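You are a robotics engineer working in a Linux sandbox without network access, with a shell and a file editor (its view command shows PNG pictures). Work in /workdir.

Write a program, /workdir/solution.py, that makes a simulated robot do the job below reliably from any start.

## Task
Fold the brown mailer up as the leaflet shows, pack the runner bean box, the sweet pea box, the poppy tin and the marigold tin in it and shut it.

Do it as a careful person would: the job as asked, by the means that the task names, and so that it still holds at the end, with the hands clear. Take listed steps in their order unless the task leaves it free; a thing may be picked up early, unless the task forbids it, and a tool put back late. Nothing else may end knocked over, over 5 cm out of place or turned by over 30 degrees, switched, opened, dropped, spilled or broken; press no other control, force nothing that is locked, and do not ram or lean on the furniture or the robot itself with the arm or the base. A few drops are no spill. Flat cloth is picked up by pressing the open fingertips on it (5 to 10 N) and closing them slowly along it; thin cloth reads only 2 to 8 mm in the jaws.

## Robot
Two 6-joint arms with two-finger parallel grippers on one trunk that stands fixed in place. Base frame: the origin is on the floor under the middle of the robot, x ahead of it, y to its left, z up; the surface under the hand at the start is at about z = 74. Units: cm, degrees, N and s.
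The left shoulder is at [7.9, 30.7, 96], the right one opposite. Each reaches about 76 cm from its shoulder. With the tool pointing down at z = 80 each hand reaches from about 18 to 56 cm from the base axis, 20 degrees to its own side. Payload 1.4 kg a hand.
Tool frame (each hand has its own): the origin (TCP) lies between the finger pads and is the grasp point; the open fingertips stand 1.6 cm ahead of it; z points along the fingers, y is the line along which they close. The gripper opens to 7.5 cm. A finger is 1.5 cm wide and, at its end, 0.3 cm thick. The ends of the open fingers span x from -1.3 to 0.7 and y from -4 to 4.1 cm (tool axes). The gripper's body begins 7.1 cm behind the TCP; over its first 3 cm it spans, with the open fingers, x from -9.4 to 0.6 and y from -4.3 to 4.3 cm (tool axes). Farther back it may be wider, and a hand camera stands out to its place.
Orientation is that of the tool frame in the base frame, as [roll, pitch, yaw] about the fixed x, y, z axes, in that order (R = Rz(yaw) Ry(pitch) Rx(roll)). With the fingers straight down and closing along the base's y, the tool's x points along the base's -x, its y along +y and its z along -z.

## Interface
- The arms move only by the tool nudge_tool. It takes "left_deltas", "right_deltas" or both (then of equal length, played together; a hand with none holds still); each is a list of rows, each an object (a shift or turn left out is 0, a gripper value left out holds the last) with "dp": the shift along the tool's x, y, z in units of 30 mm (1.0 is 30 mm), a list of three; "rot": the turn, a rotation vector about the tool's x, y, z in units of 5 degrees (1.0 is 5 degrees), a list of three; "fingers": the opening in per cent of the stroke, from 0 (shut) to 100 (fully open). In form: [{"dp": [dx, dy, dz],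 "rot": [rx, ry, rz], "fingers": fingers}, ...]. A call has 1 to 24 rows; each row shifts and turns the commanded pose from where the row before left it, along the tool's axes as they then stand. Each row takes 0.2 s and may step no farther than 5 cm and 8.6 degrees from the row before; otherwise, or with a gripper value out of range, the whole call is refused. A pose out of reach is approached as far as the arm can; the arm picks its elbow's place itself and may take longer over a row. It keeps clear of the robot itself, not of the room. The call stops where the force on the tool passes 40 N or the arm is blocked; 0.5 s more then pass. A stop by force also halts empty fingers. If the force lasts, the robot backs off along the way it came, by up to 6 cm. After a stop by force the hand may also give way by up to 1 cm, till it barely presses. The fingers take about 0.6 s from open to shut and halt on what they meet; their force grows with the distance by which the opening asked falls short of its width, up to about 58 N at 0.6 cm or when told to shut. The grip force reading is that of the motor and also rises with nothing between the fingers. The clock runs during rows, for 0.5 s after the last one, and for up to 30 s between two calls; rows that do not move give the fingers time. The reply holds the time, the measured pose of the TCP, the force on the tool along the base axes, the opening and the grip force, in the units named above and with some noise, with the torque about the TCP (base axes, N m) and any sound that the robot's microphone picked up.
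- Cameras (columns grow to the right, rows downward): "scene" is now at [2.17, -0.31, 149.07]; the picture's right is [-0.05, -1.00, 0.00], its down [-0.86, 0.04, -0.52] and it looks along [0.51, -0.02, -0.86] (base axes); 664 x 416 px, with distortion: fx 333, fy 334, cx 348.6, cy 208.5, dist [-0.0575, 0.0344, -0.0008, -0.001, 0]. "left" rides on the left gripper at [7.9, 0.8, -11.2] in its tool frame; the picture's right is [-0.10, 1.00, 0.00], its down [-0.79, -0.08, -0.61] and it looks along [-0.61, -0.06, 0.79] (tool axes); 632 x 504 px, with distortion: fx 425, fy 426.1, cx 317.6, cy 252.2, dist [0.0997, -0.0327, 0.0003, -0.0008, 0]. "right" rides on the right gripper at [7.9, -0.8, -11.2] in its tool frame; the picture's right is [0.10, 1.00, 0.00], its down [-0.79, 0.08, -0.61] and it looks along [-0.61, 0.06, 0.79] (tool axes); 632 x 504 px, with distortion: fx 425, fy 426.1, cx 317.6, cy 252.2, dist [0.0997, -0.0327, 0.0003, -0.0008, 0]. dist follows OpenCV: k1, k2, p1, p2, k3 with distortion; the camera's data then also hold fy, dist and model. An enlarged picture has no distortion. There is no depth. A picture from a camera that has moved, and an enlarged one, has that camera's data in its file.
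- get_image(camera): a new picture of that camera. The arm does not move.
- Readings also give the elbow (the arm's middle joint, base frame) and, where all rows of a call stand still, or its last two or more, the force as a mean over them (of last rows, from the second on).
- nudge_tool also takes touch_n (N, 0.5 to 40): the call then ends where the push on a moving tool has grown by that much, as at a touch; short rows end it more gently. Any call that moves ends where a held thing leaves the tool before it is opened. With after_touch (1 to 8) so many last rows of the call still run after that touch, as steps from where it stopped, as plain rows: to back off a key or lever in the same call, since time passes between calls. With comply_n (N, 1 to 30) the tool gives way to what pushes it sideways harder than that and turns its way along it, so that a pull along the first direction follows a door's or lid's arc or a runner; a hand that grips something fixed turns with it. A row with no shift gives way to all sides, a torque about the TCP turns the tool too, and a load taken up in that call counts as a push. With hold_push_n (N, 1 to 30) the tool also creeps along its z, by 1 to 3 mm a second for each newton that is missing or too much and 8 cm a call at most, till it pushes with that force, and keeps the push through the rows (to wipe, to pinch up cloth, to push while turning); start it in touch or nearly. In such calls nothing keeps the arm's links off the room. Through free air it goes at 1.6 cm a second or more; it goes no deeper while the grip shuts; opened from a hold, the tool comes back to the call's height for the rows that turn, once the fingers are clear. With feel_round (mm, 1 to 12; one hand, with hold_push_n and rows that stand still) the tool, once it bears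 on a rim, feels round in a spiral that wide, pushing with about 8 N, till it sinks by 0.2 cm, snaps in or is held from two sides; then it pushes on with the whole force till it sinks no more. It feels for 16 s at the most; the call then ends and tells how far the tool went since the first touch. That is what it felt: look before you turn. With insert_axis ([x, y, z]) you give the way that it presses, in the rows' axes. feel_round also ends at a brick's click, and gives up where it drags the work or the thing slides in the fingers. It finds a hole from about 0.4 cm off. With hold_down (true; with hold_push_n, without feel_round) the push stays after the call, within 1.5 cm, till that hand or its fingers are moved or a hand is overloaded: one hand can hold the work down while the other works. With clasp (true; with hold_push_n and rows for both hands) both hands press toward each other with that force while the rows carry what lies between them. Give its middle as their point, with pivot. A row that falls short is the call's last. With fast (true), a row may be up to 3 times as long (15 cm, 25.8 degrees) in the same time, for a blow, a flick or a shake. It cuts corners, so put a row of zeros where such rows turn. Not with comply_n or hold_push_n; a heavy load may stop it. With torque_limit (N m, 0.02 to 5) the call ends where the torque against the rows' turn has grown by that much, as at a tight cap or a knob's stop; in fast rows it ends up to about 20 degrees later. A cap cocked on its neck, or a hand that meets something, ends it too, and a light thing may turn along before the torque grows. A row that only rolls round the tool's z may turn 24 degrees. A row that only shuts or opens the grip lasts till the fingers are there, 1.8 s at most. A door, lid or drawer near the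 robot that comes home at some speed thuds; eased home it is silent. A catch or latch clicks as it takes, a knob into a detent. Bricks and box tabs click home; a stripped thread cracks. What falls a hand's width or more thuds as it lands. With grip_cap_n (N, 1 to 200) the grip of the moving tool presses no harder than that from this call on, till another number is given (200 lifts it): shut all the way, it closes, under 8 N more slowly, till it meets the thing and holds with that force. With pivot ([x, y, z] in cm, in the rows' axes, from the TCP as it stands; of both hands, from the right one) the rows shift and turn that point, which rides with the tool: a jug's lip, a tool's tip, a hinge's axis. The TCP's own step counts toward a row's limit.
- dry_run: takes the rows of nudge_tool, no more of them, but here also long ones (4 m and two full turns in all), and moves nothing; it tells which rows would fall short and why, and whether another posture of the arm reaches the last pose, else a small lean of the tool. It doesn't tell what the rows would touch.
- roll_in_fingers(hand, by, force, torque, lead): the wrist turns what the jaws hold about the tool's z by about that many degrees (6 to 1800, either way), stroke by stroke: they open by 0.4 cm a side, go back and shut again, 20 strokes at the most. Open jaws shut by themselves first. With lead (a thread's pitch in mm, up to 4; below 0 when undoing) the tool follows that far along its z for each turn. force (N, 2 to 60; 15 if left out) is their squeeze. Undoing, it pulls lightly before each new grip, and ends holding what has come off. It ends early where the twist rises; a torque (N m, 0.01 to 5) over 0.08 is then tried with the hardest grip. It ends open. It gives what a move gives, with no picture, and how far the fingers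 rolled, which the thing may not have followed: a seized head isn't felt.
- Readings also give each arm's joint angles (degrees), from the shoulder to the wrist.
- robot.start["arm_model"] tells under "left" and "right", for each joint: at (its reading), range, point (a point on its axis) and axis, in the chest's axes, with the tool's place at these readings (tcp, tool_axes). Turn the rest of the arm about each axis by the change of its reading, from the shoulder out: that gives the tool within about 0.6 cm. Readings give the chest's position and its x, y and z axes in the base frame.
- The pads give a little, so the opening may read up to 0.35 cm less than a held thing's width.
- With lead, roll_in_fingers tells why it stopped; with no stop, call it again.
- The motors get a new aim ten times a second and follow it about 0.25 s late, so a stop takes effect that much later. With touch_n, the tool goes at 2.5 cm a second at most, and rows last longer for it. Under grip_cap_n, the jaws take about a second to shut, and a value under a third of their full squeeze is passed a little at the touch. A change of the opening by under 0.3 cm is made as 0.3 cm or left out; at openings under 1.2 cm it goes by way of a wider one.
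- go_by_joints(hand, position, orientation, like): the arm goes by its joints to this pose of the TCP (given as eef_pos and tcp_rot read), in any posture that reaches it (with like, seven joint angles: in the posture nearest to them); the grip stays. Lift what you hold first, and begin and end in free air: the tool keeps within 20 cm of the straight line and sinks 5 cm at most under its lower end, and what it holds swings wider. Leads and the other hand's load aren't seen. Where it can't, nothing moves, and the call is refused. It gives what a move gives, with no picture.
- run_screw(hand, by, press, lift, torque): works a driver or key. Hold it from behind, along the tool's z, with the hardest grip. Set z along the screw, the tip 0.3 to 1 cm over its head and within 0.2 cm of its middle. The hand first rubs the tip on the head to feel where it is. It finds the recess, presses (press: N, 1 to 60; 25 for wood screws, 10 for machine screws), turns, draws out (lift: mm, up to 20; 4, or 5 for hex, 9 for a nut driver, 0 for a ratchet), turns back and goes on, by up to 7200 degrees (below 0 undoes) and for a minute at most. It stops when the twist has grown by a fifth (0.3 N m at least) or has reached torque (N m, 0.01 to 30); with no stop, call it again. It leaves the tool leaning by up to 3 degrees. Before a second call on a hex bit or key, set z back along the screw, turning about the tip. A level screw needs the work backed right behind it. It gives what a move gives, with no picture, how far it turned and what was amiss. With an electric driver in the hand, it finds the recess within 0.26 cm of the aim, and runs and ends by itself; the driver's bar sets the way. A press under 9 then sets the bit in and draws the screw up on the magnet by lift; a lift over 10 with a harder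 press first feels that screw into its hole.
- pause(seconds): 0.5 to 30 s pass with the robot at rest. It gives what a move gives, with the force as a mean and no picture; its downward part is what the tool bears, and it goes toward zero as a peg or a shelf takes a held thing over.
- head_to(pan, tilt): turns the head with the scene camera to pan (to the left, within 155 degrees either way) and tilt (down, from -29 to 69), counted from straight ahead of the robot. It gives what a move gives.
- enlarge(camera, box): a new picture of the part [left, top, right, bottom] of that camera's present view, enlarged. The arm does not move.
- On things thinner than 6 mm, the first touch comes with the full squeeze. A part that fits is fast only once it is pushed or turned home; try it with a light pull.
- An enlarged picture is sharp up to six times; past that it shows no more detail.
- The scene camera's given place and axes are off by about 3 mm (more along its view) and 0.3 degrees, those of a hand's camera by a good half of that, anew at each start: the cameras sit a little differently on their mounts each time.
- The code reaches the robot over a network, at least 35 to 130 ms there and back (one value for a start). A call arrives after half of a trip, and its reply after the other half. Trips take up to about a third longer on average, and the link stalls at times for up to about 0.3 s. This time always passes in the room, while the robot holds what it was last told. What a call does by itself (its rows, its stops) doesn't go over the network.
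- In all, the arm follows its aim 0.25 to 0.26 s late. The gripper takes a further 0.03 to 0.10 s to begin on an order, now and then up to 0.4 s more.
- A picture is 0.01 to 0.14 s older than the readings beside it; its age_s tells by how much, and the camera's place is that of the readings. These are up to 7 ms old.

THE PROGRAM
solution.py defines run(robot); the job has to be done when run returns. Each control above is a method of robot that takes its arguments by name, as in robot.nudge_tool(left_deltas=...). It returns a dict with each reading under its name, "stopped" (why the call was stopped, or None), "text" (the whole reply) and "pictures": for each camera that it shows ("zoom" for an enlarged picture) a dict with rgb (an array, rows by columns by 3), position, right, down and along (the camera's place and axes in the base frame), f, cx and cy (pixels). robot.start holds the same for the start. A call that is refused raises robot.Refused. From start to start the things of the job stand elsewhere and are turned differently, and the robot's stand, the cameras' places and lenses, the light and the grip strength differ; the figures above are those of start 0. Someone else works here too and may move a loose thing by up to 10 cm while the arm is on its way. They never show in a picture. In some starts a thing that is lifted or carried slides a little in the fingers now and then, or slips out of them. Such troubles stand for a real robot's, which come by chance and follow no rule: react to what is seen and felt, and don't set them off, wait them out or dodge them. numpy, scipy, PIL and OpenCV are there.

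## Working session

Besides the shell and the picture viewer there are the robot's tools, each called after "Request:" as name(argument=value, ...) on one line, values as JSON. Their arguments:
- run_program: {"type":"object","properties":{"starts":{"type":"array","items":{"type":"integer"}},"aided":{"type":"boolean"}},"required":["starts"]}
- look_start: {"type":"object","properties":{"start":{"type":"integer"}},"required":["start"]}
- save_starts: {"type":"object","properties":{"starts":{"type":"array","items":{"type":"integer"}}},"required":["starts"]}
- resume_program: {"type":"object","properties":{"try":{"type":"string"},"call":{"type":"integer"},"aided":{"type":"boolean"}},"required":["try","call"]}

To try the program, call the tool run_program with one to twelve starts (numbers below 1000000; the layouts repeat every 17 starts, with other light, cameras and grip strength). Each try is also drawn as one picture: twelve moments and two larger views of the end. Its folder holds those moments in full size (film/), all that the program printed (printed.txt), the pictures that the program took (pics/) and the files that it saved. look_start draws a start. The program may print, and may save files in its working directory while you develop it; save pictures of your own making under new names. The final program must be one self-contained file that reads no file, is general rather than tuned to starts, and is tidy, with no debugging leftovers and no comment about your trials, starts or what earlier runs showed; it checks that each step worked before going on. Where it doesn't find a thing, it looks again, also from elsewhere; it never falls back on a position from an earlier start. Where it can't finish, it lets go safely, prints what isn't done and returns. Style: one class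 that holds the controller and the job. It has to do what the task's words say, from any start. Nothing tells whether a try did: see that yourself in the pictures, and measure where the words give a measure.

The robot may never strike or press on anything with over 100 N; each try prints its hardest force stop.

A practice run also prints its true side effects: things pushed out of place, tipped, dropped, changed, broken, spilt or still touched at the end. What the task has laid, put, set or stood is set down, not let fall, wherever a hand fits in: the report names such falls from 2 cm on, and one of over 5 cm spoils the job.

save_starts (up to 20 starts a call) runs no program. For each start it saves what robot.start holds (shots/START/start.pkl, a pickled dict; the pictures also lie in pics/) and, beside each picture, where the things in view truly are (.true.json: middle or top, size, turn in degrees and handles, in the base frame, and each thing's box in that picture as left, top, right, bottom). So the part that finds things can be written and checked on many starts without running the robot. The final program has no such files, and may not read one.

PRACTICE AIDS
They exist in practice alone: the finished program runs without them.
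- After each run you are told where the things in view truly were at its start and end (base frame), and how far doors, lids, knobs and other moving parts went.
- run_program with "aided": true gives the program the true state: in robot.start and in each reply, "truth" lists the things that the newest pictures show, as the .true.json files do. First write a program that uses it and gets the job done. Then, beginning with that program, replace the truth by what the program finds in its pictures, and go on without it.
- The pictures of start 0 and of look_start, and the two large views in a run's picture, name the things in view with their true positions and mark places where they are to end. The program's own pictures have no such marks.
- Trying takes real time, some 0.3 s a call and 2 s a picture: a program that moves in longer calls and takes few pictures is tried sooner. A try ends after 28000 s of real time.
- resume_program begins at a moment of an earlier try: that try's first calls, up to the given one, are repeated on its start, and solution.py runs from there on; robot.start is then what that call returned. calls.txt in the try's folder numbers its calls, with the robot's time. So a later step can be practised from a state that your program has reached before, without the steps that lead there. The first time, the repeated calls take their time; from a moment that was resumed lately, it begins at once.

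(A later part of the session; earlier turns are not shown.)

Request:
run_program(starts=[340,341,342,343,344,345,346,347,348,349])

```text
start 340: the program ran to its end; ended at 926 s after 365 calls; force stops 0; side effects: none; picture: runs/134_start340/film.png
truly, at the start (base frame, cm): brown mailer middle [55.4, -15.8, 74.1], turned 89.0 degrees; runner bean box middle [48.2, 15.4, 75.0], turned -145.0 degrees; brown mailer inside top [55.0, -15.8, 74.3], turned 89.0 degrees; sweet pea box middle [37.2, 35.2, 74.9], turned -101.0 degrees; poppy tin middle [38.3, -37.8, 74.8], turned -77.0 degrees; marigold tin middle [47.8, -45.8, 74.8], turned -144.0 degrees; brown mailer left lid wing middle [38.1, -26.5, 74.1], turned to 0.0 degrees (shut 90.0, open 0.0); brown mailer tuck flap middle [30.4, -15.3, 74.1], turned to -0.0 degrees (shut 90.0, open 0.0); brown mailer lid middle [38.5, -15.5, 74.1], turned to -0.0 degrees (shut 90.0, open 0.0); brown mailer left back ear middle [46.7, -27.9, 74.1], turned to 0.0 degrees (shut 90.0, open 0.0); brown mailer back wall middle [46.8, -15.6, 74.1], turned to -0.0 degrees (shut 90.0, open 0.0); brown mailer right lid wing middle [38.6, -4.4, 74.1], turned to 0.0 degrees (shut 90.0, open 0.0); brown mailer left outer wall middle [55.1, -28.8, 74.1], turned to -0.0 degrees (shut 90.0, open 0.0); brown mailer left wall top middle [55.1, -32.1, 74.1], turned to 0.0 degrees (shut 90.0, open 0.0); brown mailer left inner wall middle [55.0, -35.2, 74.1], turned to 0.0 degrees (shut 90.0, open 0.0); brown mailer right back ear middle [47.3, -3.4, 74.1], turned to 0.0 degrees (shut 90.0, open 0.0)
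truly, at the end (base frame, cm): brown mailer middle [41.0, -2.3, 74.1], turned -88.0 degrees; sweet pea box middle [41.3, -5.2, 75.2], turned -180.0 degrees; brown mailer right wall top middle [41.2, -12.1, 80.0], turned to 82.3 degrees (shut 90.0, open 0.0); brown mailer right front ear middle [38.0, -12.2, 76.9], turned to 89.5 degrees (shut 90.0, open 0.0); brown mailer right outer wall middle [41.2, -12.4, 77.1], turned to 89.6 degrees (shut 90.0, open 0.0); brown mailer right inner wall middle [41.2, -11.7, 77.2], turned to 96.9 degrees (shut 90.0, open 0.0); brown mailer right lid wing middle [41.3, -11.0, 77.6], turned to 97.6 degrees (shut 90.0, open 0.0); brown mailer left wall top middle [40.7, 7.4, 80.0], turned to 82.6 degrees (shut 90.0, open 0.0)
truly, parts that move: brown mailer left lid wing turns from 90 (shut) to 0 (open) degrees: 0 at the start, 0 to 166.2 on the way, 97.4 at the end; brown mailer tuck flap turns from 90 (shut) to 0 (open) degrees: -0 at the start, -0 to 107.2 on the way, 88 at the end; brown mailer lid turns from 90 (shut) to 0 (open) degrees: -0 at the start, -7.1 to 91.5 on the way, 91.5 at the end; brown mailer left back ear turns from 90 (shut) to 0 (open) degrees: 0 at the start, -19.3 to 151.5 on the way, 89.5 at the end; brown mailer back wall turns from 90 (shut) to 0 (open) degrees: -0 at the start, -0 to 144.5 on the way, 90.9 at the end; brown mailer right lid wing turns from 90 (shut) to 0 (open) degrees: 0 at the start, 0 to 166.4 on the way, 97.6 at the end; brown mailer left outer wall turns from 90 (shut) to 0 (open) degrees: -0 at the start, -0 to 90.5 on the way, 89.6 at the end; brown mailer left wall top turns from 90 (shut) to 0 (open) degrees: 0 at the start, 0 to 99 on the way, 82.6 at the end
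The mailer is folded, packed and shut.

start 341: the program ran to its end; ended at 945 s after 371 calls; force stops 0; side effects: none; picture: runs/134_start341/film.png
truly, at the start (base frame, cm): brown mailer middle [47.0, 2.0, 74.1], turned 14.0 degrees; runner bean box middle [57.6, 47.5, 75.0], turned 133.0 degrees; brown mailer inside top [46.9, 2.4, 74.3], turned 14.0 degrees; sweet pea box middle [44.0, 52.1, 74.9], turned -102.0 degrees; poppy tin middle [45.6, -21.2, 74.8], turned 118.0 degrees; marigold tin middle [64.3, -13.4, 74.8], turned -31.0 degrees; brown mailer left lid wing middle [32.2, 16.0, 74.1], turned to 0.0 degrees (shut 90.0, open 0.0); brown mailer tuck flap middle [41.1, 26.3, 74.1], turned to -0.0 degrees (shut 90.0, open 0.0); brown mailer lid middle [43.0, 18.5, 74.1], turned to -0.0 degrees (shut 90.0, open 0.0); brown mailer left back ear middle [33.1, 7.3, 74.1], turned to 0.0 degrees (shut 90.0, open 0.0); brown mailer back wall middle [45.0, 10.3, 74.1], turned to -0.0 degrees (shut 90.0, open 0.0); brown mailer right lid wing middle [53.8, 21.1, 74.1], turned to 0.0 degrees (shut 90.0, open 0.0); brown mailer left outer wall middle [34.3, -1.0, 74.1], turned to -0.0 degrees (shut 90.0, open 0.0); brown mailer left wall top middle [31.2, -1.8, 74.1], turned to -0.0 degrees (shut 90.0, open 0.0); brown mailer left inner wall middle [28.1, -2.5, 74.1], turned to -0.0 degrees (shut 90.0, open 0.0); brown mailer right back ear middle [56.9, 13.0, 74.1], turned to 0.0 degrees (shut 90.0, open 0.0)
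truly, at the end (base frame, cm): brown mailer middle [40.6, 6.6, 74.1], turned -90.0 degrees; sweet pea box middle [40.9, 3.5, 75.2], turned 180.0 degrees; brown mailer left wall top middle [40.6, 16.4, 80.0], turned to 83.5 degrees (shut 90.0, open 0.0); brown mailer left front ear middle [37.4, 16.4, 77.0], turned to 89.5 degrees (shut 90.0, open 0.0); brown mailer left outer wall middle [40.6, 16.7, 77.1], turned to 89.6 degrees (shut 90.0, open 0.0); brown mailer left inner wall middle [40.6, 16.0, 77.2], turned to 95.7 degrees (shut 90.0, open 0.0); brown mailer left lid wing middle [40.6, 15.3, 77.6], turned to 97.8 degrees (shut 90.0, open 0.0)
truly, parts that move: brown mailer left lid wing turns from 90 (shut) to 0 (open) degrees: 0 at the start, 0 to 166.6 on the way, 97.8 at the end; brown mailer tuck flap turns from 90 (shut) to 0 (open) degrees: -0 at the start, -0.1 to 116.3 on the way, 88.3 at the end; brown mailer lid turns from 90 (shut) to 0 (open) degrees: -0 at the start, -6.4 to 91.2 on the way, 91.2 at the end; brown mailer left back ear turns from 90 (shut) to 0 (open) degrees: 0 at the start, -16.7 to 148.1 on the way, 89.5 at the end; brown mailer back wall turns from 90 (shut) to 0 (open) degrees: -0 at the start, -0 to 143.6 on the way, 91.2 at the end; brown mailer right lid wing turns from 90 (shut) to 0 (open) degrees: 0 at the start, 0 to 166.8 on the way, 99.9 at the end; brown mailer left outer wall turns from 90 (shut) to 0 (open) degrees: -0 at the start, -0 to 90.4 on the way, 89.6 at the end; brown mailer left wall top turns from 90 (shut) to 0 (open) degrees: -0 at the start, -0 to 98.9 on the way, 83.5 at the end
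The mailer is folded, packed and shut.

start 342: the program ran to its end; ended at 926 s after 374 calls; force stops 0; side effects: none; picture: runs/134_start342/film.png
truly, at the start (base frame, cm): brown mailer middle [32.7, -10.1, 74.1], turned -87.0 degrees; runner bean box middle [51.4, 31.8, 75.0], turned -116.0 degrees; brown mailer inside top [33.1, -10.1, 74.3], turned -87.0 degrees; sweet pea box middle [47.2, 10.4, 74.9], turned 110.0 degrees; poppy tin middle [40.0, -43.3, 74.8], turned 119.0 degrees; marigold tin middle [48.1, -28.1, 74.8], turned 106.0 degrees; brown mailer right outer wall middle [33.4, -23.1, 74.1], turned to -0.0 degrees (shut 90.0, open 0.0); brown mailer right wall top middle [33.5, -26.3, 74.1], turned to 0.0 degrees (shut 90.0, open 0.0); brown mailer right inner wall middle [33.7, -29.5, 74.1], turned to 0.0 degrees (shut 90.0, open 0.0); brown mailer right front ear middle [24.9, -22.8, 74.1], turned to -0.0 degrees (shut 90.0, open 0.0); brown mailer right back ear middle [41.7, -21.9, 74.1], turned to 0.0 degrees (shut 90.0, open 0.0); brown mailer front wall middle [24.2, -10.6, 74.1], turned to 0.0 degrees (shut 90.0, open 0.0); brown mailer back wall middle [41.2, -9.7, 74.1], turned to -0.0 degrees (shut 90.0, open 0.0); brown mailer right lid wing middle [50.3, -20.3, 74.1], turned to 0.0 degrees (shut 90.0, open 0.0); brown mailer lid middle [49.6, -9.2, 74.1], turned to -0.0 degrees (shut 90.0, open 0.0); pressing disc middle [48.0, 77.0, 75.4], turned -90.0 degrees
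truly, at the end (base frame, cm): brown mailer middle [40.2, -4.4, 74.1], turned -86.0 degrees; sweet pea box middle [40.4, -7.5, 75.2], turned -177.0 degrees; drain plate middle [34.0, 76.5, 74.9], turned -90.0 degrees; brown mailer right wall top middle [40.9, -14.2, 80.0], turned to 82.1 degrees (shut 90.0, open 0.0); brown mailer right front ear middle [37.7, -14.4, 77.0], turned to 89.5 degrees (shut 90.0, open 0.0); brown mailer right outer wall middle [40.9, -14.5, 77.1], turned to 89.6 degrees (shut 90.0, open 0.0); brown mailer right inner wall middle [40.9, -13.8, 77.2], turned to 97.1 degrees (shut 90.0, open 0.0); brown mailer right lid wing middle [40.9, -13.0, 77.6], turned to 99.4 degrees (shut 90.0, open 0.0)
truly, parts that move: brown mailer right outer wall turns from 90 (shut) to 0 (open) degrees: -0 at the start, -0 to 90.5 on the way, 89.6 at the end; brown mailer right wall top turns from 90 (shut) to 0 (open) degrees: 0 at the start, 0 to 96.4 on the way, 82.1 at the end; brown mailer right inner wall turns from 90 (shut) to 0 (open) degrees: 0 at the start, 0 to 112.8 on the way, 97.1 at the end; brown mailer right front ear turns from 90 (shut) to 0 (open) degrees: -0 at the start, -12.6 to 168.1 on the way, 89.5 at the end; brown mailer right back ear turns from 90 (shut) to 0 (open) degrees: 0 at the start, -7.7 to 145.7 on the way, 89.5 at the end; brown mailer front wall turns from 90 (shut) to 0 (open) degrees: 0 at the start, 0 to 143.1 on the way, 89.2 at the end; brown mailer back wall turns from 90 (shut) to 0 (open) degrees: -0 at the start, -0 to 144.5 on the way, 91.2 at the end; brown mailer right lid wing turns from 90 (shut) to 0 (open) degrees: 0 at the start, 0 to 165.9 on the way, 99.4 at the end
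The mailer is folded, packed and shut.

start 343: the program ran to its end; ended at 968 s after 384 calls; force stops 0; side effects: none; picture: runs/134_start343/film.png
truly, at the start (base frame, cm): brown mailer middle [42.8, -4.8, 74.1], turned 15.0 degrees; runner bean box middle [44.5, 31.6, 75.0], turned -125.0 degrees; brown mailer inside top [42.7, -4.4, 74.3], turned 15.0 degrees; sweet pea box middle [24.1, 35.1, 74.9], turned -125.0 degrees; poppy tin middle [36.2, -25.3, 74.8], turned 72.0 degrees; marigold tin middle [29.0, -36.9, 74.8], turned 46.0 degrees; brown mailer left front ear middle [33.1, -16.0, 74.1], turned to -0.0 degrees (shut 90.0, open 0.0); brown mailer left wall top middle [27.1, -8.9, 74.1], turned to 0.0 degrees (shut 90.0, open 0.0); brown mailer left outer wall middle [30.2, -8.1, 74.1], turned to -0.0 degrees (shut 90.0, open 0.0); brown mailer left inner wall middle [24.0, -9.7, 74.1], turned to 0.0 degrees (shut 90.0, open 0.0); brown mailer left lid wing middle [27.8, 8.9, 74.1], turned to 0.0 degrees (shut 90.0, open 0.0); brown mailer tuck flap middle [36.5, 19.4, 74.1], turned to -0.0 degrees (shut 90.0, open 0.0); brown mailer lid middle [38.5, 11.6, 74.1], turned to -0.0 degrees (shut 90.0, open 0.0); brown mailer left back ear middle [28.8, 0.2, 74.1], turned to 0.0 degrees (shut 90.0, open 0.0); brown mailer back wall middle [40.6, 3.5, 74.1], turned to -0.0 degrees (shut 90.0, open 0.0); brown mailer front wall middle [45.0, -13.0, 74.1], turned to 0.0 degrees (shut 90.0, open 0.0)
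truly, at the end (base frame, cm): brown mailer middle [39.9, 1.5, 74.1], turned -90.0 degrees; sweet pea box middle [40.1, -1.4, 75.2], turned 178.0 degrees; brown mailer left wall top middle [39.9, 11.2, 80.0], turned to 83.2 degrees (shut 90.0, open 0.0); brown mailer left front ear middle [36.7, 11.2, 76.9], turned to 89.6 degrees (shut 90.0, open 0.0); brown mailer left outer wall middle [39.9, 11.6, 77.1], turned to 89.6 degrees (shut 90.0, open 0.0); brown mailer left inner wall middle [39.9, 10.9, 77.2], turned to 96.0 degrees (shut 90.0, open 0.0); brown mailer left lid wing middle [40.0, 10.2, 77.6], turned to 97.0 degrees (shut 90.0, open 0.0); brown mailer right wall top middle [40.0, -8.3, 80.0], turned to 82.2 degrees (shut 90.0, open 0.0); brown mailer right front ear middle [36.8, -8.3, 76.9], turned to 89.5 degrees (shut 90.0, open 0.0); brown mailer right outer wall middle [40.0, -8.6, 77.1], turned to 89.6 degrees (shut 90.0, open 0.0)
truly, parts that move: brown mailer left front ear turns from 90 (shut) to 0 (open) degrees: -0 at the start, -25.4 to 172 on the way, 89.6 at the end; brown mailer left wall top turns from 90 (shut) to 0 (open) degrees: 0 at the start, 0 to 99.1 on the way, 83.2 at the end; brown mailer left outer wall turns from 90 (shut) to 0 (open) degrees: -0 at the start, -0 to 90.6 on the way, 89.6 at the end; brown mailer left inner wall turns from 90 (shut) to 0 (open) degrees: 0 at the start, 0 to 109.2 on the way, 96 at the end; brown mailer left lid wing turns from 90 (shut) to 0 (open) degrees: 0 at the start, 0 to 165.7 on the way, 97 at the end; brown mailer tuck flap turns from 90 (shut) to 0 (open) degrees: -0 at the start, -0 to 116.4 on the way, 88 at the end; brown mailer lid turns from 90 (shut) to 0 (open) degrees: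 -0 at the start, -6.4 to 91.5 on the way, 91.5 at the end; brown mailer left back ear turns from 90 (shut) to 0 (open) degrees: 0 at the start, -15.8 to 158.1 on the way, 89.5 at the end
The mailer is folded, packed and shut.

start 344: the program ran to its end; ended at 954 s after 375 calls; force stops 0; side effects: none; picture: runs/134_start344/film.png
truly, at the start (base frame, cm): brown mailer middle [41.8, 10.0, 74.1], turned -134.0 degrees; runner bean box middle [48.0, 46.3, 75.0], turned -160.0 degrees; brown mailer inside top [42.1, 9.7, 74.3], turned -134.0 degrees; sweet pea box middle [28.2, 48.2, 74.9], turned -8.0 degrees; poppy tin middle [57.1, -27.7, 74.8], turned -115.0 degrees; marigold tin middle [37.2, -20.2, 74.8], turned -13.0 degrees; brown mailer right inner wall middle [28.4, -4.0, 74.1], turned to 0.0 degrees (shut 90.0, open 0.0); brown mailer right wall top middle [30.6, -1.7, 74.1], turned to 0.0 degrees (shut 90.0, open 0.0); brown mailer right outer wall middle [32.8, 0.6, 74.1], turned to -0.0 degrees (shut 90.0, open 0.0); brown mailer left front ear middle [44.2, 24.6, 74.1], turned to -0.0 degrees (shut 90.0, open 0.0); brown mailer right front ear middle [27.3, 7.0, 74.1], turned to -0.0 degrees (shut 90.0, open 0.0); brown mailer right back ear middle [39.4, -4.7, 74.1], turned to 0.0 degrees (shut 90.0, open 0.0); brown mailer front wall middle [35.7, 15.9, 74.1], turned to 0.0 degrees (shut 90.0, open 0.0); brown mailer left outer wall middle [50.8, 19.3, 74.1], turned to -0.0 degrees (shut 90.0, open 0.0); brown mailer left wall top middle [53.1, 21.7, 74.1], turned to 0.0 degrees (shut 90.0, open 0.0); brown mailer right lid wing middle [46.4, -9.8, 74.1], turned to 0.0 degrees (shut 90.0, open 0.0)
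truly, at the end (base frame, cm): brown mailer middle [41.9, 3.9, 74.1], turned -90.0 degrees; sweet pea box middle [42.4, 1.1, 75.2], turned 7.0 degrees; brown mailer left wall top middle [41.9, 13.7, 80.0], turned to 82.5 degrees (shut 90.0, open 0.0); brown mailer left front ear middle [38.7, 13.7, 76.9], turned to 89.5 degrees (shut 90.0, open 0.0); brown mailer left outer wall middle [41.9, 14.0, 77.1], turned to 89.6 degrees (shut 90.0, open 0.0); brown mailer left inner wall middle [41.9, 13.3, 77.2], turned to 96.7 degrees (shut 90.0, open 0.0); brown mailer left lid wing middle [42.0, 12.6, 77.6], turned to 97.8 degrees (shut 90.0, open 0.0)
truly, parts that move: brown mailer right inner wall turns from 90 (shut) to 0 (open) degrees: 0 at the start, 0 to 108.2 on the way, 96.4 at the end; brown mailer right wall top turns from 90 (shut) to 0 (open) degrees: 0 at the start, 0 to 98.1 on the way, 82.9 at the end; brown mailer right outer wall turns from 90 (shut) to 0 (open) degrees: -0 at the start, -0 to 90.7 on the way, 89.6 at the end; brown mailer left front ear turns from 90 (shut) to 0 (open) degrees: -0 at the start, -11.2 to 172 on the way, 89.5 at the end; brown mailer right front ear turns from 90 (shut) to 0 (open) degrees: -0 at the start, -14.1 to 161.9 on the way, 89.5 at the end; brown mailer right back ear turns from 90 (shut) to 0 (open) degrees: 0 at the start, -18.7 to 155.1 on the way, 89.5 at the end; brown mailer front wall turns from 90 (shut) to 0 (open) degrees: 0 at the start, 0 to 143.1 on the way, 89.4 at the end; brown mailer left outer wall turns from 90 (shut) to 0 (open) degrees: -0 at the start, -0 to 90.4 on the way, 89.6 at the end
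The mailer is folded, packed and shut.

start 345: the program ran to its end; ended at 978 s after 402 calls; force stops 0; side effects: none; picture: runs/134_start345/film.png
truly, at the start (base frame, cm): brown mailer middle [44.4, 10.1, 74.1], turned -32.0 degrees; runner bean box middle [50.3, 44.9, 75.0], turned 175.0 degrees; brown mailer inside top [44.6, 10.5, 74.3], turned -32.0 degrees; sweet pea box middle [34.1, 42.3, 74.9], turned -149.0 degrees; poppy tin middle [52.3, -28.1, 74.8], turned 91.0 degrees; marigold tin middle [51.0, -16.0, 74.8], turned 45.0 degrees; brown mailer left inner wall middle [28.1, 20.6, 74.1], turned to 0.0 degrees (shut 90.0, open 0.0); brown mailer left wall top middle [30.7, 18.9, 74.1], turned to 0.0 degrees (shut 90.0, open 0.0); brown mailer left back ear middle [38.6, 23.8, 74.1], turned to 0.0 degrees (shut 90.0, open 0.0); brown mailer left outer wall middle [33.5, 17.1, 74.1], turned to -0.0 degrees (shut 90.0, open 0.0); brown mailer left lid wing middle [44.2, 30.5, 74.1], turned to 0.0 degrees (shut 90.0, open 0.0); brown mailer left front ear middle [29.6, 9.6, 74.1], turned to -0.0 degrees (shut 90.0, open 0.0); brown mailer back wall middle [49.0, 17.4, 74.1], turned to -0.0 degrees (shut 90.0, open 0.0); brown mailer lid middle [53.5, 24.4, 74.1], turned to -0.0 degrees (shut 90.0, open 0.0); brown mailer front wall middle [39.9, 3.0, 74.1], turned to 0.0 degrees (shut 90.0, open 0.0); brown mailer tuck flap middle [57.8, 31.2, 74.1], turned to -0.0 degrees (shut 90.0, open 0.0)
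truly, at the end (base frame, cm): brown mailer middle [41.1, 3.6, 74.1], turned -91.0 degrees; sweet pea box middle [41.2, 0.4, 75.2], turned 173.0 degrees; brown mailer left wall top middle [41.4, 13.3, 80.0], turned to 82.2 degrees (shut 90.0, open 0.0); brown mailer left front ear middle [38.2, 13.4, 77.0], turned to 89.6 degrees (shut 90.0, open 0.0); brown mailer left outer wall middle [41.4, 13.7, 77.1], turned to 89.6 degrees (shut 90.0, open 0.0); brown mailer left inner wall middle [41.4, 12.9, 77.2], turned to 97.0 degrees (shut 90.0, open 0.0); brown mailer left lid wing middle [41.4, 12.2, 77.6], turned to 99.6 degrees (shut 90.0, open 0.0)
truly, parts that move: brown mailer left inner wall turns from 90 (shut) to 0 (open) degrees: 0 at the start, 0 to 111.1 on the way, 97 at the end; brown mailer left wall top turns from 90 (shut) to 0 (open) degrees: 0 at the start, 0 to 99 on the way, 82.2 at the end; brown mailer left back ear turns from 90 (shut) to 0 (open) degrees: 0 at the start, -22.5 to 150.2 on the way, 89.5 at the end; brown mailer left outer wall turns from 90 (shut) to 0 (open) degrees: -0 at the start, -0 to 90.5 on the way, 89.6 at the end; brown mailer left lid wing turns from 90 (shut) to 0 (open) degrees: 0 at the start, 0 to 166.4 on the way, 99.6 at the end; brown mailer left front ear turns from 90 (shut) to 0 (open) degrees: -0 at the start, -13.8 to 172 on the way, 89.6 at the end; brown mailer back wall turns from 90 (shut) to 0 (open) degrees: -0 at the start, -0 to 145.7 on the way, 91.1 at the end; brown mailer lid turns from 90 (shut) to 0 (open) degrees: -0 at the start, -6.8 to 91.3 on the way, 91.3 at the end
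Looking again: a move was cut short.
The mailer is folded, packed and shut.

start 346: the program ran to its end; ended at 1005 s after 425 calls; force stops 0; side effects: none; picture: runs/134_start346/film.png
truly, at the start (base frame, cm): brown mailer middle [46.3, -3.5, 74.1], turned -104.0 degrees; runner bean box middle [61.3, 25.4, 75.0], turned -72.0 degrees; brown mailer inside top [46.7, -3.6, 74.3], turned -104.0 degrees; sweet pea box middle [38.4, 27.0, 74.9], turned -17.0 degrees; poppy tin middle [58.5, -40.3, 74.8], turned -125.0 degrees; marigold tin middle [50.7, -28.8, 74.8], turned -82.0 degrees; brown mailer right inner wall middle [41.6, -22.3, 74.1], turned to 0.0 degrees (shut 90.0, open 0.0); brown mailer right wall top middle [42.4, -19.2, 74.1], turned to 0.0 degrees (shut 90.0, open 0.0); brown mailer right front ear middle [35.2, -13.3, 74.1], turned to -0.0 degrees (shut 90.0, open 0.0)
truly, at the end (base frame, cm): brown mailer middle [39.8, -0.8, 74.1], turned -84.0 degrees; sweet pea box middle [40.2, -3.7, 75.2], turned 4.0 degrees; brown mailer right wall top middle [40.8, -10.5, 80.0], turned to 81.7 degrees (shut 90.0, open 0.0); brown mailer right front ear middle [37.6, -10.8, 76.9], turned to 89.5 degrees (shut 90.0, open 0.0); brown mailer left wall top middle [38.8, 9.0, 80.0], turned to 83.3 degrees (shut 90.0, open 0.0); brown mailer right outer wall middle [40.8, -10.8, 77.1], turned to 89.6 degrees (shut 90.0, open 0.0); brown mailer left front ear middle [35.6, 8.6, 76.9], turned to 89.5 degrees (shut 90.0, open 0.0); brown mailer right inner wall middle [40.8, -10.1, 77.2], turned to 97.5 degrees (shut 90.0, open 0.0); brown mailer left outer wall middle [38.8, 9.3, 77.1], turned to 89.6 degrees (shut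 90.0, open 0.0); brown mailer right lid wing middle [40.7, -9.3, 77.6], turned to 99.8 degrees (shut 90.0, open 0.0); brown mailer left inner wall middle [38.9, 8.6, 77.2], turned to 95.9 degrees (shut 90.0, open 0.0); brown mailer left lid wing middle [39.0, 7.8, 77.6], turned to 98.0 degrees (shut 90.0, open 0.0)
truly, parts that move: brown mailer right inner wall turns from 90 (shut) to 0 (open) degrees: 0 at the start, 0 to 111.1 on the way, 97.5 at the end; brown mailer right wall top turns from 90 (shut) to 0 (open) degrees: 0 at the start, 0 to 94.4 on the way, 81.7 at the end; brown mailer right front ear turns from 90 (shut) to 0 (open) degrees: -0 at the start, -16.7 to 169.1 on the way, 89.5 at the end; brown mailer right outer wall turns from 90 (shut) to 0 (open) degrees: -0 at the start, -0 to 90.9 on the way, 89.6 at the end; brown mailer left front ear turns from 90 (shut) to 0 (open) degrees: -0 at the start, -14.8 to 168.6 on the way, 89.5 at the end; brown mailer left inner wall turns from 90 (shut) to 0 (open) degrees: 0 at the start, 0 to 105.8 on the way, 95.9 at the end; brown mailer left wall top turns from 90 (shut) to 0 (open) degrees: 0 at the start, 0 to 99.1 on the way, 83.3 at the end; brown mailer left outer wall turns from 90 (shut) to 0 (open) degrees: -0 at the start, -0 to 90.6 on the way, 89.6 at the end
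The mailer is folded, packed and shut.

start 347: the program ran to its end; ended at 1004 s after 391 calls; force stops 0; side effects: none; picture: runs/134_start347/film.png
truly, at the start (base frame, cm): brown mailer middle [46.2, -4.8, 74.1], turned -161.0 degrees; runner bean box middle [40.8, 14.5, 75.0], turned 20.0 degrees; brown mailer inside top [46.3, -5.2, 74.3], turned -161.0 degrees; sweet pea box middle [44.5, 27.7, 74.9], turned 178.0 degrees; poppy tin middle [39.0, -46.4, 74.8], turned 137.0 degrees; marigold tin middle [35.0, -33.7, 74.8], turned -121.0 degrees; brown mailer right back ear middle [37.3, -16.7, 74.1], turned to 0.0 degrees (shut 90.0, open 0.0); brown mailer right lid wing middle [41.2, -24.5, 74.1], turned to 0.0 degrees (shut 90.0, open 0.0); brown mailer right front ear middle [31.9, -0.8, 74.1], turned to -0.0 degrees (shut 90.0, open 0.0); brown mailer right wall top middle [30.8, -10.1, 74.1], turned to 0.0 degrees (shut 90.0, open 0.0); brown mailer right outer wall middle [33.9, -9.0, 74.1], turned to -0.0 degrees (shut 90.0, open 0.0); brown mailer right inner wall middle [27.8, -11.1, 74.1], turned to 0.0 degrees (shut 90.0, open 0.0); brown mailer front wall middle [43.4, 3.2, 74.1], turned to 0.0 degrees (shut 90.0, open 0.0); brown mailer back wall middle [48.9, -12.9, 74.1], turned to -0.0 degrees (shut 90.0, open 0.0); brown mailer lid middle [51.6, -20.9, 74.1], turned to -0.0 degrees (shut 90.0, open 0.0); brown mailer tuck flap middle [54.2, -28.5, 74.1], turned to -0.0 degrees (shut 90.0, open 0.0)
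truly, at the end (base frame, cm): brown mailer middle [40.8, -4.0, 74.1], turned -87.0 degrees; sweet pea box middle [41.5, -6.7, 75.2], turned -180.0 degrees; brown mailer right wall top middle [41.3, -13.7, 80.0], turned to 82.8 degrees (shut 90.0, open 0.0); brown mailer right front ear middle [38.1, -13.9, 76.9], turned to 89.5 degrees (shut 90.0, open 0.0); drain plate middle [39.0, 76.5, 74.9], turned -90.0 degrees; brown mailer right outer wall middle [41.3, -14.0, 77.1], turned to 89.6 degrees (shut 90.0, open 0.0); brown mailer right inner wall middle [41.3, -13.3, 77.2], turned to 96.5 degrees (shut 90.0, open 0.0); brown mailer right lid wing middle [41.3, -12.5, 77.6], turned to 99.6 degrees (shut 90.0, open 0.0)
truly, parts that move: brown mailer right back ear turns from 90 (shut) to 0 (open) degrees: 0 at the start, -16.6 to 164.4 on the way, 89.5 at the end; brown mailer right lid wing turns from 90 (shut) to 0 (open) degrees: 0 at the start, 0 to 166.8 on the way, 99.6 at the end; brown mailer right front ear turns from 90 (shut) to 0 (open) degrees: -0 at the start, -16.5 to 170.1 on the way, 89.5 at the end; brown mailer right wall top turns from 90 (shut) to 0 (open) degrees: 0 at the start, -0.4 to 92.6 on the way, 82.8 at the end; brown mailer right outer wall turns from 90 (shut) to 0 (open) degrees: -0 at the start, -0 to 91 on the way, 89.6 at the end; brown mailer right inner wall turns from 90 (shut) to 0 (open) degrees: 0 at the start, 0 to 108.9 on the way, 96.5 at the end; brown mailer front wall turns from 90 (shut) to 0 (open) degrees: 0 at the start, -0.1 to 143.7 on the way, 89.3 at the end; brown mailer back wall turns from 90 (shut) to 0 (open) degrees: -0 at the start, -0 to 143.5 on the way, 91.1 at the end
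The mailer is folded, packed and shut.

start 348: the program ran to its end; ended at 933 s after 375 calls; force stops 0; side effects: none; picture: runs/134_start348/film.png
truly, at the start (base frame, cm): brown mailer middle [39.4, -6.9, 74.1], turned -82.0 degrees; runner bean box middle [50.6, 17.7, 75.0], turned -42.0 degrees; brown mailer inside top [39.8, -6.8, 74.3], turned -82.0 degrees; sweet pea box middle [30.8, 37.5, 74.9], turned 104.0 degrees; poppy tin middle [44.0, -43.9, 74.8], turned 118.0 degrees; marigold tin middle [60.8, -43.6, 74.8], turned -31.0 degrees; brown mailer right wall top middle [41.6, -22.9, 74.1], turned to 0.0 degrees (shut 90.0, open 0.0); brown mailer right outer wall middle [41.2, -19.7, 74.1], turned to -0.0 degrees (shut 90.0, open 0.0); brown mailer right inner wall middle [42.0, -26.1, 74.1], turned to 0.0 degrees (shut 90.0, open 0.0); brown mailer right front ear middle [32.7, -20.1, 74.1], turned to -0.0 degrees (shut 90.0, open 0.0); brown mailer right back ear middle [49.4, -17.8, 74.1], turned to 0.0 degrees (shut 90.0, open 0.0); brown mailer front wall middle [31.0, -8.0, 74.1], turned to 0.0 degrees (shut 90.0, open 0.0); brown mailer back wall middle [47.9, -5.7, 74.1], turned to -0.0 degrees (shut 90.0, open 0.0); brown mailer right lid wing middle [57.8, -15.5, 74.1], turned to 0.0 degrees (shut 90.0, open 0.0); brown mailer lid middle [56.2, -4.6, 74.1], turned to -0.0 degrees (shut 90.0, open 0.0); brown mailer left front ear middle [29.4, 4.1, 74.1], turned to -0.0 degrees (shut 90.0, open 0.0)
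truly, at the end (base frame, cm): brown mailer middle [40.1, -0.2, 74.1], turned -87.0 degrees; sweet pea box middle [40.3, -3.1, 75.2], turned 3.0 degrees; brown mailer right wall top middle [40.6, -9.9, 80.0], turned to 82.2 degrees (shut 90.0, open 0.0); brown mailer left wall top middle [39.6, 9.6, 80.0], turned to 83.0 degrees (shut 90.0, open 0.0); brown mailer right front ear middle [37.5, -10.1, 76.9], turned to 89.5 degrees (shut 90.0, open 0.0); brown mailer left front ear middle [36.4, 9.4, 76.9], turned to 89.5 degrees (shut 90.0, open 0.0); brown mailer right outer wall middle [40.7, -10.3, 77.1], turned to 89.6 degrees (shut 90.0, open 0.0); brown mailer left outer wall middle [39.6, 9.9, 77.1], turned to 89.6 degrees (shut 90.0, open 0.0); drain plate middle [39.0, 81.5, 74.9], turned -90.0 degrees; brown mailer right inner wall middle [40.6, -9.6, 77.2], turned to 97.0 degrees (shut 90.0, open 0.0); brown mailer left inner wall middle [39.6, 9.2, 77.2], turned to 96.2 degrees (shut 90.0, open 0.0); brown mailer right lid wing middle [40.6, -8.8, 77.6], turned to 99.3 degrees (shut 90.0, open 0.0); brown mailer left lid wing middle [39.7, 8.5, 77.6], turned to 96.8 degrees (shut 90.0, open 0.0)
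truly, parts that move: brown mailer right wall top turns from 90 (shut) to 0 (open) degrees: 0 at the start, -2.9 to 96.7 on the way, 82.2 at the end; brown mailer right outer wall turns from 90 (shut) to 0 (open) degrees: -0 at the start, -0 to 90.8 on the way, 89.6 at the end; brown mailer right inner wall turns from 90 (shut) to 0 (open) degrees: 0 at the start, -1.5 to 112.5 on the way, 97 at the end; brown mailer right front ear turns from 90 (shut) to 0 (open) degrees: -0 at the start, -23.3 to 172 on the way, 89.5 at the end; brown mailer right back ear turns from 90 (shut) to 0 (open) degrees: 0 at the start, -16.7 to 154.3 on the way, 89.5 at the end; brown mailer front wall turns from 90 (shut) to 0 (open) degrees: 0 at the start, 0 to 146.3 on the way, 89.3 at the end; brown mailer back wall turns from 90 (shut) to 0 (open) degrees: -0 at the start, -0 to 143.5 on the way, 91.1 at the end; brown mailer right lid wing turns from 90 (shut) to 0 (open) degrees: 0 at the start, 0 to 166 on the way, 99.3 at the end
The mailer is folded, packed and shut.

start 349: the program ran to its end; ended at 960 s after 404 calls; force stops 0; side effects: none; picture: runs/134_start349/film.png
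truly, at the start (base frame, cm): brown mailer middle [31.3, -0.2, 74.1], turned -99.0 degrees; runner bean box middle [32.8, 36.5, 75.0], turned 43.0 degrees; brown mailer inside top [31.7, -0.3, 74.3], turned -99.0 degrees; sweet pea box middle [48.8, 18.0, 74.9], turned -130.0 degrees; poppy tin middle [40.0, -32.6, 74.8], turned -169.0 degrees; marigold tin middle [39.7, -22.1, 74.8], turned -69.0 degrees; brown mailer left outer wall middle [33.4, 12.6, 74.1], turned to -0.0 degrees (shut 90.0, open 0.0); brown mailer left wall top middle [34.0, 15.8, 74.1], turned to 0.0 degrees (shut 90.0, open 0.0); brown mailer right back ear middle [37.6, -13.7, 74.1], turned to 0.0 degrees (shut 90.0, open 0.0); brown mailer left front ear middle [25.0, 13.2, 74.1], turned to -0.0 degrees (shut 90.0, open 0.0); brown mailer left inner wall middle [34.5, 18.9, 74.1], turned to 0.0 degrees (shut 90.0, open 0.0); brown mailer right wall top middle [28.6, -16.3, 74.1], turned to 0.0 degrees (shut 90.0, open 0.0); brown mailer right inner wall middle [28.1, -19.4, 74.1], turned to 0.0 degrees (shut 90.0, open 0.0); brown mailer right outer wall middle [29.1, -13.1, 74.1], turned to -0.0 degrees (shut 90.0, open 0.0); brown mailer left back ear middle [41.6, 10.4, 74.1], turned to 0.0 degrees (shut 90.0, open 0.0); brown mailer right lid wing middle [46.3, -14.0, 74.1], turned to 0.0 degrees (shut 90.0, open 0.0)
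truly, at the end (base frame, cm): brown mailer middle [40.4, -0.9, 74.1], turned -90.0 degrees; sweet pea box middle [40.5, -3.9, 75.2], turned 179.0 degrees; brown mailer right wall top middle [40.5, -10.7, 80.0], turned to 83.5 degrees (shut 90.0, open 0.0); brown mailer right front ear middle [37.3, -10.7, 76.9], turned to 89.5 degrees (shut 90.0, open 0.0); brown mailer right outer wall middle [40.5, -11.0, 77.1], turned to 89.6 degrees (shut 90.0, open 0.0); drain plate middle [34.0, 81.5, 74.9], turned -90.0 degrees; brown mailer right inner wall middle [40.5, -10.3, 77.2], turned to 95.8 degrees (shut 90.0, open 0.0); brown mailer right lid wing middle [40.5, -9.5, 77.6], turned to 98.6 degrees (shut 90.0, open 0.0); brown mailer left wall top middle [40.4, 8.9, 80.0], turned to 82.6 degrees (shut 90.0, open 0.0); brown mailer left front ear middle [37.2, 8.8, 76.9], turned to 89.6 degrees (shut 90.0, open 0.0); brown mailer left outer wall middle [40.4, 9.2, 77.1], turned to 89.6 degrees (shut 90.0, open 0.0)
truly, parts that move: brown mailer left outer wall turns from 90 (shut) to 0 (open) degrees: -0 at the start, -0 to 90.5 on the way, 89.6 at the end; brown mailer left wall top turns from 90 (shut) to 0 (open) degrees: 0 at the start, -0.1 to 98.9 on the way, 82.6 at the end; brown mailer right back ear turns from 90 (shut) to 0 (open) degrees: 0 at the start, -22.7 to 150.3 on the way, 89.5 at the end; brown mailer left front ear turns from 90 (shut) to 0 (open) degrees: -0 at the start, -20.6 to 172 on the way, 89.6 at the end; brown mailer left inner wall turns from 90 (shut) to 0 (open) degrees: 0 at the start, -0.1 to 106.3 on the way, 96.6 at the end; brown mailer right wall top turns from 90 (shut) to 0 (open) degrees: 0 at the start, -0.3 to 98.7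 on the way, 83.5 at the end; brown mailer right inner wall turns from 90 (shut) to 0 (open) degrees: 0 at the start, -0.4 to 110.4 on the way, 95.8 at the end; brown mailer right outer wall turns from 90 (shut) to 0 (open) degrees: -0 at the start, -0 to 90.5 on the way, 89.6 at the end
The mailer is folded, packed and shut.
```

```bash
cd /workdir; ls runs/134_start340/pics | grep png | tr '\n' ' '; ls runs/134_start340/film; cat dev/sheet.py; cat src/g_pack.py src/h_lid.py
```

```text
000_left.png 000_right.png 000_scene.png 005_scene.png 006_scene.png 007_zoom.png 009_left.png 012_left.png 014_left.png 017_left.png 019_left.png 021_left.png 024_left.png 026_left.png 029_scene.png 030_zoom.png 032_right.png 035_right.png 037_right.png 040_right.png 042_right.png 045_right.png 047_right.png 049_right.png 052_scene.png 053_zoom.png 054_zoom.png 055_zoom.png 056_zoom.png 057_zoom.png 059_right.png 072_zoom.png 073_zoom.png 074_zoom.png 077_left.png 090_zoom.png 091_zoom.png 092_zoom.png 094_left.png 107_zoom.png 108_zoom.png 109_zoom.png 120_scene.png 121_zoom.png 149_zoom.png 157_zoom.png 164_zoom.png 183_zoom.png 200_zoom.png 236_zoom.png 241_zoom.png 272_zoom.png 278_zoom.png 279_zoom.png 280_zoom.png 281_zoom.png 283_left.png 297_zoom.png 298_zoom.png 299_zoom.png 300_zoom.png 302_left.png 314_zoom.png 315_zoom.png 316_zoom.png 319_right.png 332_zoom.png 333_zoom.png 334_zoom.png 336_right.png 349_zoom.png 350_zoom.png 368_zoom.png 384_zoom.png 397_zoom.png 416_zoom.png 00_0s.png
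01_23s.png
02_51s.png
03_88s.png
04_132s.png
05_179s.png
06_287s.png
07_420s.png
08_586s.png
09_692s.png
10_811s.png
11_926s.png
import sys,glob,os
from PIL import Image,ImageDraw
run=sorted(glob.glob('/workdir/runs/*'))[-1] if sys.argv[1]=='last' else glob.glob('/workdir/runs/%s_*'%sys.argv[1])[0]
pat=sys.argv[2] if len(sys.argv)>2 else 's[0-9]*.png'
cols=int(sys.argv[3]) if len(sys.argv)>3 else 3
w=int(sys.argv[4]) if len(sys.argv)>4 else 560
fs=sorted(sum([glob.glob(run+'/'+p) for p in pat.split(',')],[]))
ims=[Image.open(f).convert('RGB') for f in fs]
ims=[i.resize((w,int(i.size[1]*w/i.size[0])),Image.LANCZOS) for i in ims]
h=max(i.size[1] for i in ims); rows=(len(ims)+cols-1)//cols
W=Image.new('RGB',(w*cols,h*rows))
for k,(f,i) in enumerate(zip(fs,ims)):
    d=ImageDraw.Draw(i); d.rectangle([0,0,170,12],fill='black'); d.text((2,0),os.path.basename(f),fill='yellow'); W.paste(i,(w*(k%cols),h*(k//cols)))
W.save('/workdir/pics/sheet.png'); print(run,len(fs),W.size)

    # ----- Packing -----

    def stack_height(self, u):
        """How high a pack comes to lie at this place in the mailer."""
        return max([CARD] + [top for middle, top in self.packed.values() if abs(middle - u) < 4.4])

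    def put_in(self, name):
        """Carry a pack from the table over the mailer's rim, and set it down on the lower of two stacks."""
        grasp, heading = self.plan_grasp(name, self.packs[name], True)
        hand = grasp.hand
        if self.take(name, grasp, heading):
            u, axes = min((3.3 * SIDE[hand], -3.3 * SIDE[hand]), key=self.stack_height), self.axes @ turn(Z, 90)
            point = Waypoint(self.at(u, 0.3, self.stack_height(u)) + axes @ grasp.tip, axes @ grasp.axes)
            beside = self.at(18 * SIDE[hand], -1, 3.5)
            over = np.r_[point.tip[:2], TABLE + 8]
            del self.packs[name]
            self.move({hand: [(self.aim[hand].tip + 3.2 * Z, None)]}, step=1.5, carrying=True)
            self.set_down(grasp, self.way_to(hand, beside, point.axes) + [
                (np.r_[beside[:2], over[2]], None), (over, None), (point.tip + 1.5 * Z, None), point])
            self.move({hand: [(np.r_[self.aim[hand].tip[:2], over[2]], None)]}, step=1.5)
        self.move({hand: [(None, None, 7.5)] * 2}, grip_cap_n=200)
        self.draw_back(hand, 6)

    def place_inside(self, name):
        """Where along the mailer a pack shows through the opening; None if it is not in there."""
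        picture = self.scene([self.at(0, 0, 3)], 12)
        opening = np.dstack(np.meshgrid(np.arange(-9, 9, 0.25), np.arange(-5.3, 5.3, 0.25), 6))
        shown = sample(self.pack_mask(picture, name), project(picture, self.origin + opening @ self.axes.T)) > 0.5
        self.dev_inside(name, shown, opening)
        return opening[shown, 0].mean() if shown.sum() / 16 > 4 else None

    def pack(self):
        for name, kind in PACKS.items():
            for _ in range(6):
                self.clear_table()
                self.put_in(name)
                self.look()
                if (u := self.place_inside(name)) is not None:
                    self.packed[name] = u, self.stack_height(u) + kind.size[2]
                    self.packs.pop(name, None)
                    break
            else:
                raise Unfinished(f"the {name} would not go in")

    # ----- Shutting -----

    def drag(self):
        """Grip the front wall from over a locked side, and drag the mailer back to its place."""
        hand, place = self.locked[-1], self.facing_place()
        swing = turn(Z, np.clip(wrap(-90 - turn_of(self.axes)[2]), -20, 20))
        self.hold_front(hand, 0)
        tip, axes = self.aim[hand][:2]
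        beyond = place + 0.7 * unit(place - self.origin)
        self.go({hand: [(beyond + swing @ (tip - self.origin), swing @ axes)]}, step=1, swing=3)
        self.origin, self.axes = place, swing @ self.axes
        self.st("dragged", hand)
        self.leave_front(hand)

    def square_up(self):
        """Bring the locked mailer back: turn and centre it between the hands, or else move it in or out."""
        place, askew = self.facing_place(), wrap(-90 - turn_of(self.axes)[2])
        clasp = abs(askew) > 6 or abs(place[1] - self.origin[1]) > 1.5
        wall = np.sign(self.origin[0] - place[0])
        if not clasp and self.angles["lid"] < 12:
            return self.drag()

        def approach(side):
            if clasp:
                return [Waypoint(self.at(side * u, 0, 3), self.tool(-52 * side, 12, (side, 0)), 7.5,
                                 -push * side * self.axes[:, 0]) for u, push in ((14.3, 0), (10.8, 0), (10.8, 6))]
            axes = self.tool(-60 * side, -7 * wall, (side * (wall < 0), -1))
            return [Waypoint(self.at(side * u, wall * v, 3), axes, 0) for u, v in ((16, 9.5), (8, 9.5), (8, 6.6))]

        self.go({hand: self.way_to(hand, *approach(side)[0][:3]) for hand, side in SIDE.items()})
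        self.go({hand: approach(side)[1:] for hand, side in SIDE.items()}, step=1)
        self.st("clasped", *HANDS)
        self.axes = self.axes @ turn(Z, np.clip(askew, -25, 25))
        self.origin = np.where((not clasp, clasp, False), place, self.origin)
        self.go({hand: approach(side)[::-1] for hand, side in SIDE.items()}, step=1, swing=3)
        self.st("left", *HANDS)

    def astride(self, hand, panel, u, v, angles, lean, opening, back=0.0):
        """A waypoint with a finger on each face of a panel, the hand leaning out to its own side."""
        rotation, _ = folded({**self.angles, **angles})[panel]
        inward = Y if panel == "front" else -Y
        axes = self.axes @ rotation @ turn(Z, SIDE[hand] * lean * inward[1]) @ frame(inward, SIDE[hand] * X)
        point = self.on(panel, SIDE[hand] * u, v, angles, axes, opening, off=0)
        return point._replace(tip=point.tip - back * axes[:, 2])

    def grip_card(self, hand, point, approach):
        """Come up to a panel from the given side and grip it."""
        self.go({hand: self.way_to(hand, point.tip + approach, point.axes, point.opening) + [point]})
        self.go({hand: [(None, None, 0)]})
        self.st("gripped %.2f" % self.gap(hand), hand)
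        if not 0.1 < self.gap(hand) < 0.5:
            raise Interrupted("the card is not between the fingers")

    def hold_front(self, hand, force=9):
        """Grip the front wall above the packs, and press the mailer on the table by it."""
        self.grip_card(hand, self.astride(hand, "front", 4.7, -9.7, {}, 55, 3), 5 * Z)
        self.go({hand: [self.aim[hand]._replace(push=-force * Z)]})

    def leave_front(self, hand):
        tip, axes = self.aim[hand][:2]
        self.go({hand: [(tip, axes, 0)] * 2 + [(tip, axes, 2.5)] * 3 + [(tip + 5 * Z, axes)]})

    def crease_wing(self, hand):
        """Bend a wing in as far as the fingers have room, then pinch it flat on the lid so that it stays square."""
        name = hand + " wing"

        def wing(angle, opening=0, back=0.0):
            return self.astride(hand, name, 11.7, 17.5, {name: angle}, 60, opening, back)

        def lid(u, opening, behind, push=0.0):
            point = self.astride(hand, "lid", u, 17, {}, 63, opening)
            ahead = self.axes @ folded(self.angles)["lid"][0][:, 2]
            return point._replace(tip=point.tip + (opening / 2 - behind) * ahead,
                                  push=-push * SIDE[hand] * self.axes[:, 0])

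        self.face_robot()
        first = self.angles[name]
        self.hold_front(OTHER[hand])
        if first < 55:
            self.grip_card(hand, wing(first, 5), -5 * wing(first).axes[:, 2])
            self.angles[name] = 62
            self.go({hand: [wing(angle) for angle in range(10, 116, 15) if angle > first]}, swing=7.6)
            self.st("twisted", *HANDS)
            self.robot.pause(seconds=12)
            self.go({hand: [wing(angle) for angle in (105, 90, 75, 61)]}, swing=7.6)
            self.go({hand: [wing(61, 3), wing(61, 3, 5), lid(14.5, 4.4, 1.5)]})
        else:
            self.go({hand: self.way_to(hand, *lid(14.5, 4.4, 1.5)[:3])})
        self.st("wing free", hand)
        self.angles[name] = 96
        self.go({hand: [lid(*stage) for stage in ((11, 4.4, 1.5, 1), (8.4, 4.4, 1.5, 4), (7.5, 3.7, 0.8, 4),
                                                  (5.8, 2.8, 0.6, 2), (5.6, 1.1, 0.35), (5.6, 1.1, 0.35))]}, step=0.8)
        self.st("wing pinched %.2f" % self.gap(hand), *HANDS)
        self.robot.pause(seconds=14)
        self.go({hand: [lid(u, 3.4, 0.8) for u in (5.6, 9, 13)]}, step=1.5)
        self.leave_front(OTHER[hand])

    def crease_flap(self):
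        """Bend the tuck flap in, but only so far that it will spring out against the front wall."""
        def flap(lid, angle, opening=0, back=0.0):
            return self.astride("right", "flap", 4, 24.3, {"lid": lid, "flap": angle}, 45, opening, back)

        self.face_robot()
        angle = self.angles["flap"]
        first = flap(self.angles["lid"], angle, 5)
        self.hold_front("left")
        self.grip_card("right", first, -5 * first.axes[:, 2])
        self.angles["flap"] = 48
        self.go({"right": [flap(-a / 8, a) for a in range(15, 91, 15) if a > angle]}, swing=6)
        self.st("twisted", *HANDS)
        self.robot.pause(seconds=14)
        self.go({"right": [flap(-4, 75), flap(0, 55), flap(0, 52, 3), flap(0, 52, 3, 8)]}, swing=6)
        self.leave_front("left")

    def tuck(self):
        """One hand stands behind the back wall; the other swings the lid down by its flap.

        While the front finger bends the flap in past the rim, the rear one keeps the lid from rising.
        """
        def flap(lid, angle, opening=6.0, press=0.0, off=0.25):
            point = self.on("flap", 1.3, 25.8, {"lid": lid, "flap": angle}, self.tool(18, 27, (-1, 0)),
                            opening, press, off=off)
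            return self.by_pad(point, -self.axes[:, 1])

        def top(lid, press, opening=7):
            point = self.on("lid", 1, 19.3, {"lid": lid}, self.tool(18, 8, (-1, 0)), opening, press, off=0.3)
            return self.by_pad(point, self.axes[:, 1])

        def stop(push=0.0, u=0.9, v=6.7):
            return Waypoint(self.at(u, v, 3.5), self.tool(-58, -7), 0, -push * self.axes[:, 1])

        self.face_robot()
        start, bent = self.angles["lid"], self.angles["flap"]
        self.go({"right": self.way_to("right", stop(u=16, v=7).tip + 5 * Z, stop().axes, 0)
                 + [stop(u=11, v=7.9), stop(v=7.9), stop()],
                 "left": self.way_to("left", *flap(start, bent, off=4)[:3]) + [flap(start, bent, off=1)]})
        self.st("ready", *HANDS)
        self.angles.update(lid=91, flap=88)
        for lid, angle, opening, press, push in ((10, 62, 6, 2, 0), (30, 72, 6, 2.5, 0), (44, 80, 5.8, 3.5, 0),
                                                 (50, 90, 4.3, 5, 2)):
            if lid > start - 8:
                self.go({"left": [flap(lid, angle, opening, press)], "right": [stop(push)]}, step=1.2)
                self.st("lid %d %d" % (lid, angle), *HANDS)
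        press = 6.0
        for lid in (54, 55, 56, 60, 65, 69):
            self.go({"left": [flap(lid, 112, 4.1, press)], "right": [stop(4)]}, step=1.2)
            self.st("lid %d %.1f lag %.1f" % (lid, press, self.lag("left") @ self.axes[:, 1]), "left")
            press = np.clip(press + 1.1 * (0.4 - self.lag("left") @ self.axes[:, 1]), 3, 8.5)
        self.go({"left": [top(72, 4, 4.2), top(74, 4)], "right": [stop(2), stop()]}, step=1)
        self.st("taken", *HANDS)
        self.go({"left": [top(90, force) for force in (4, 8, 14, 18)]}, step=1)
        self.st("pressed", "left")
        self.robot.pause(seconds=6)
        self.go({"left": [top(90, 0), top(50, 0), (self.at(0, -4, 23), None)],
                 "right": [stop(v=7.9), stop(u=11, v=7.9)]}, step=1.5)
```

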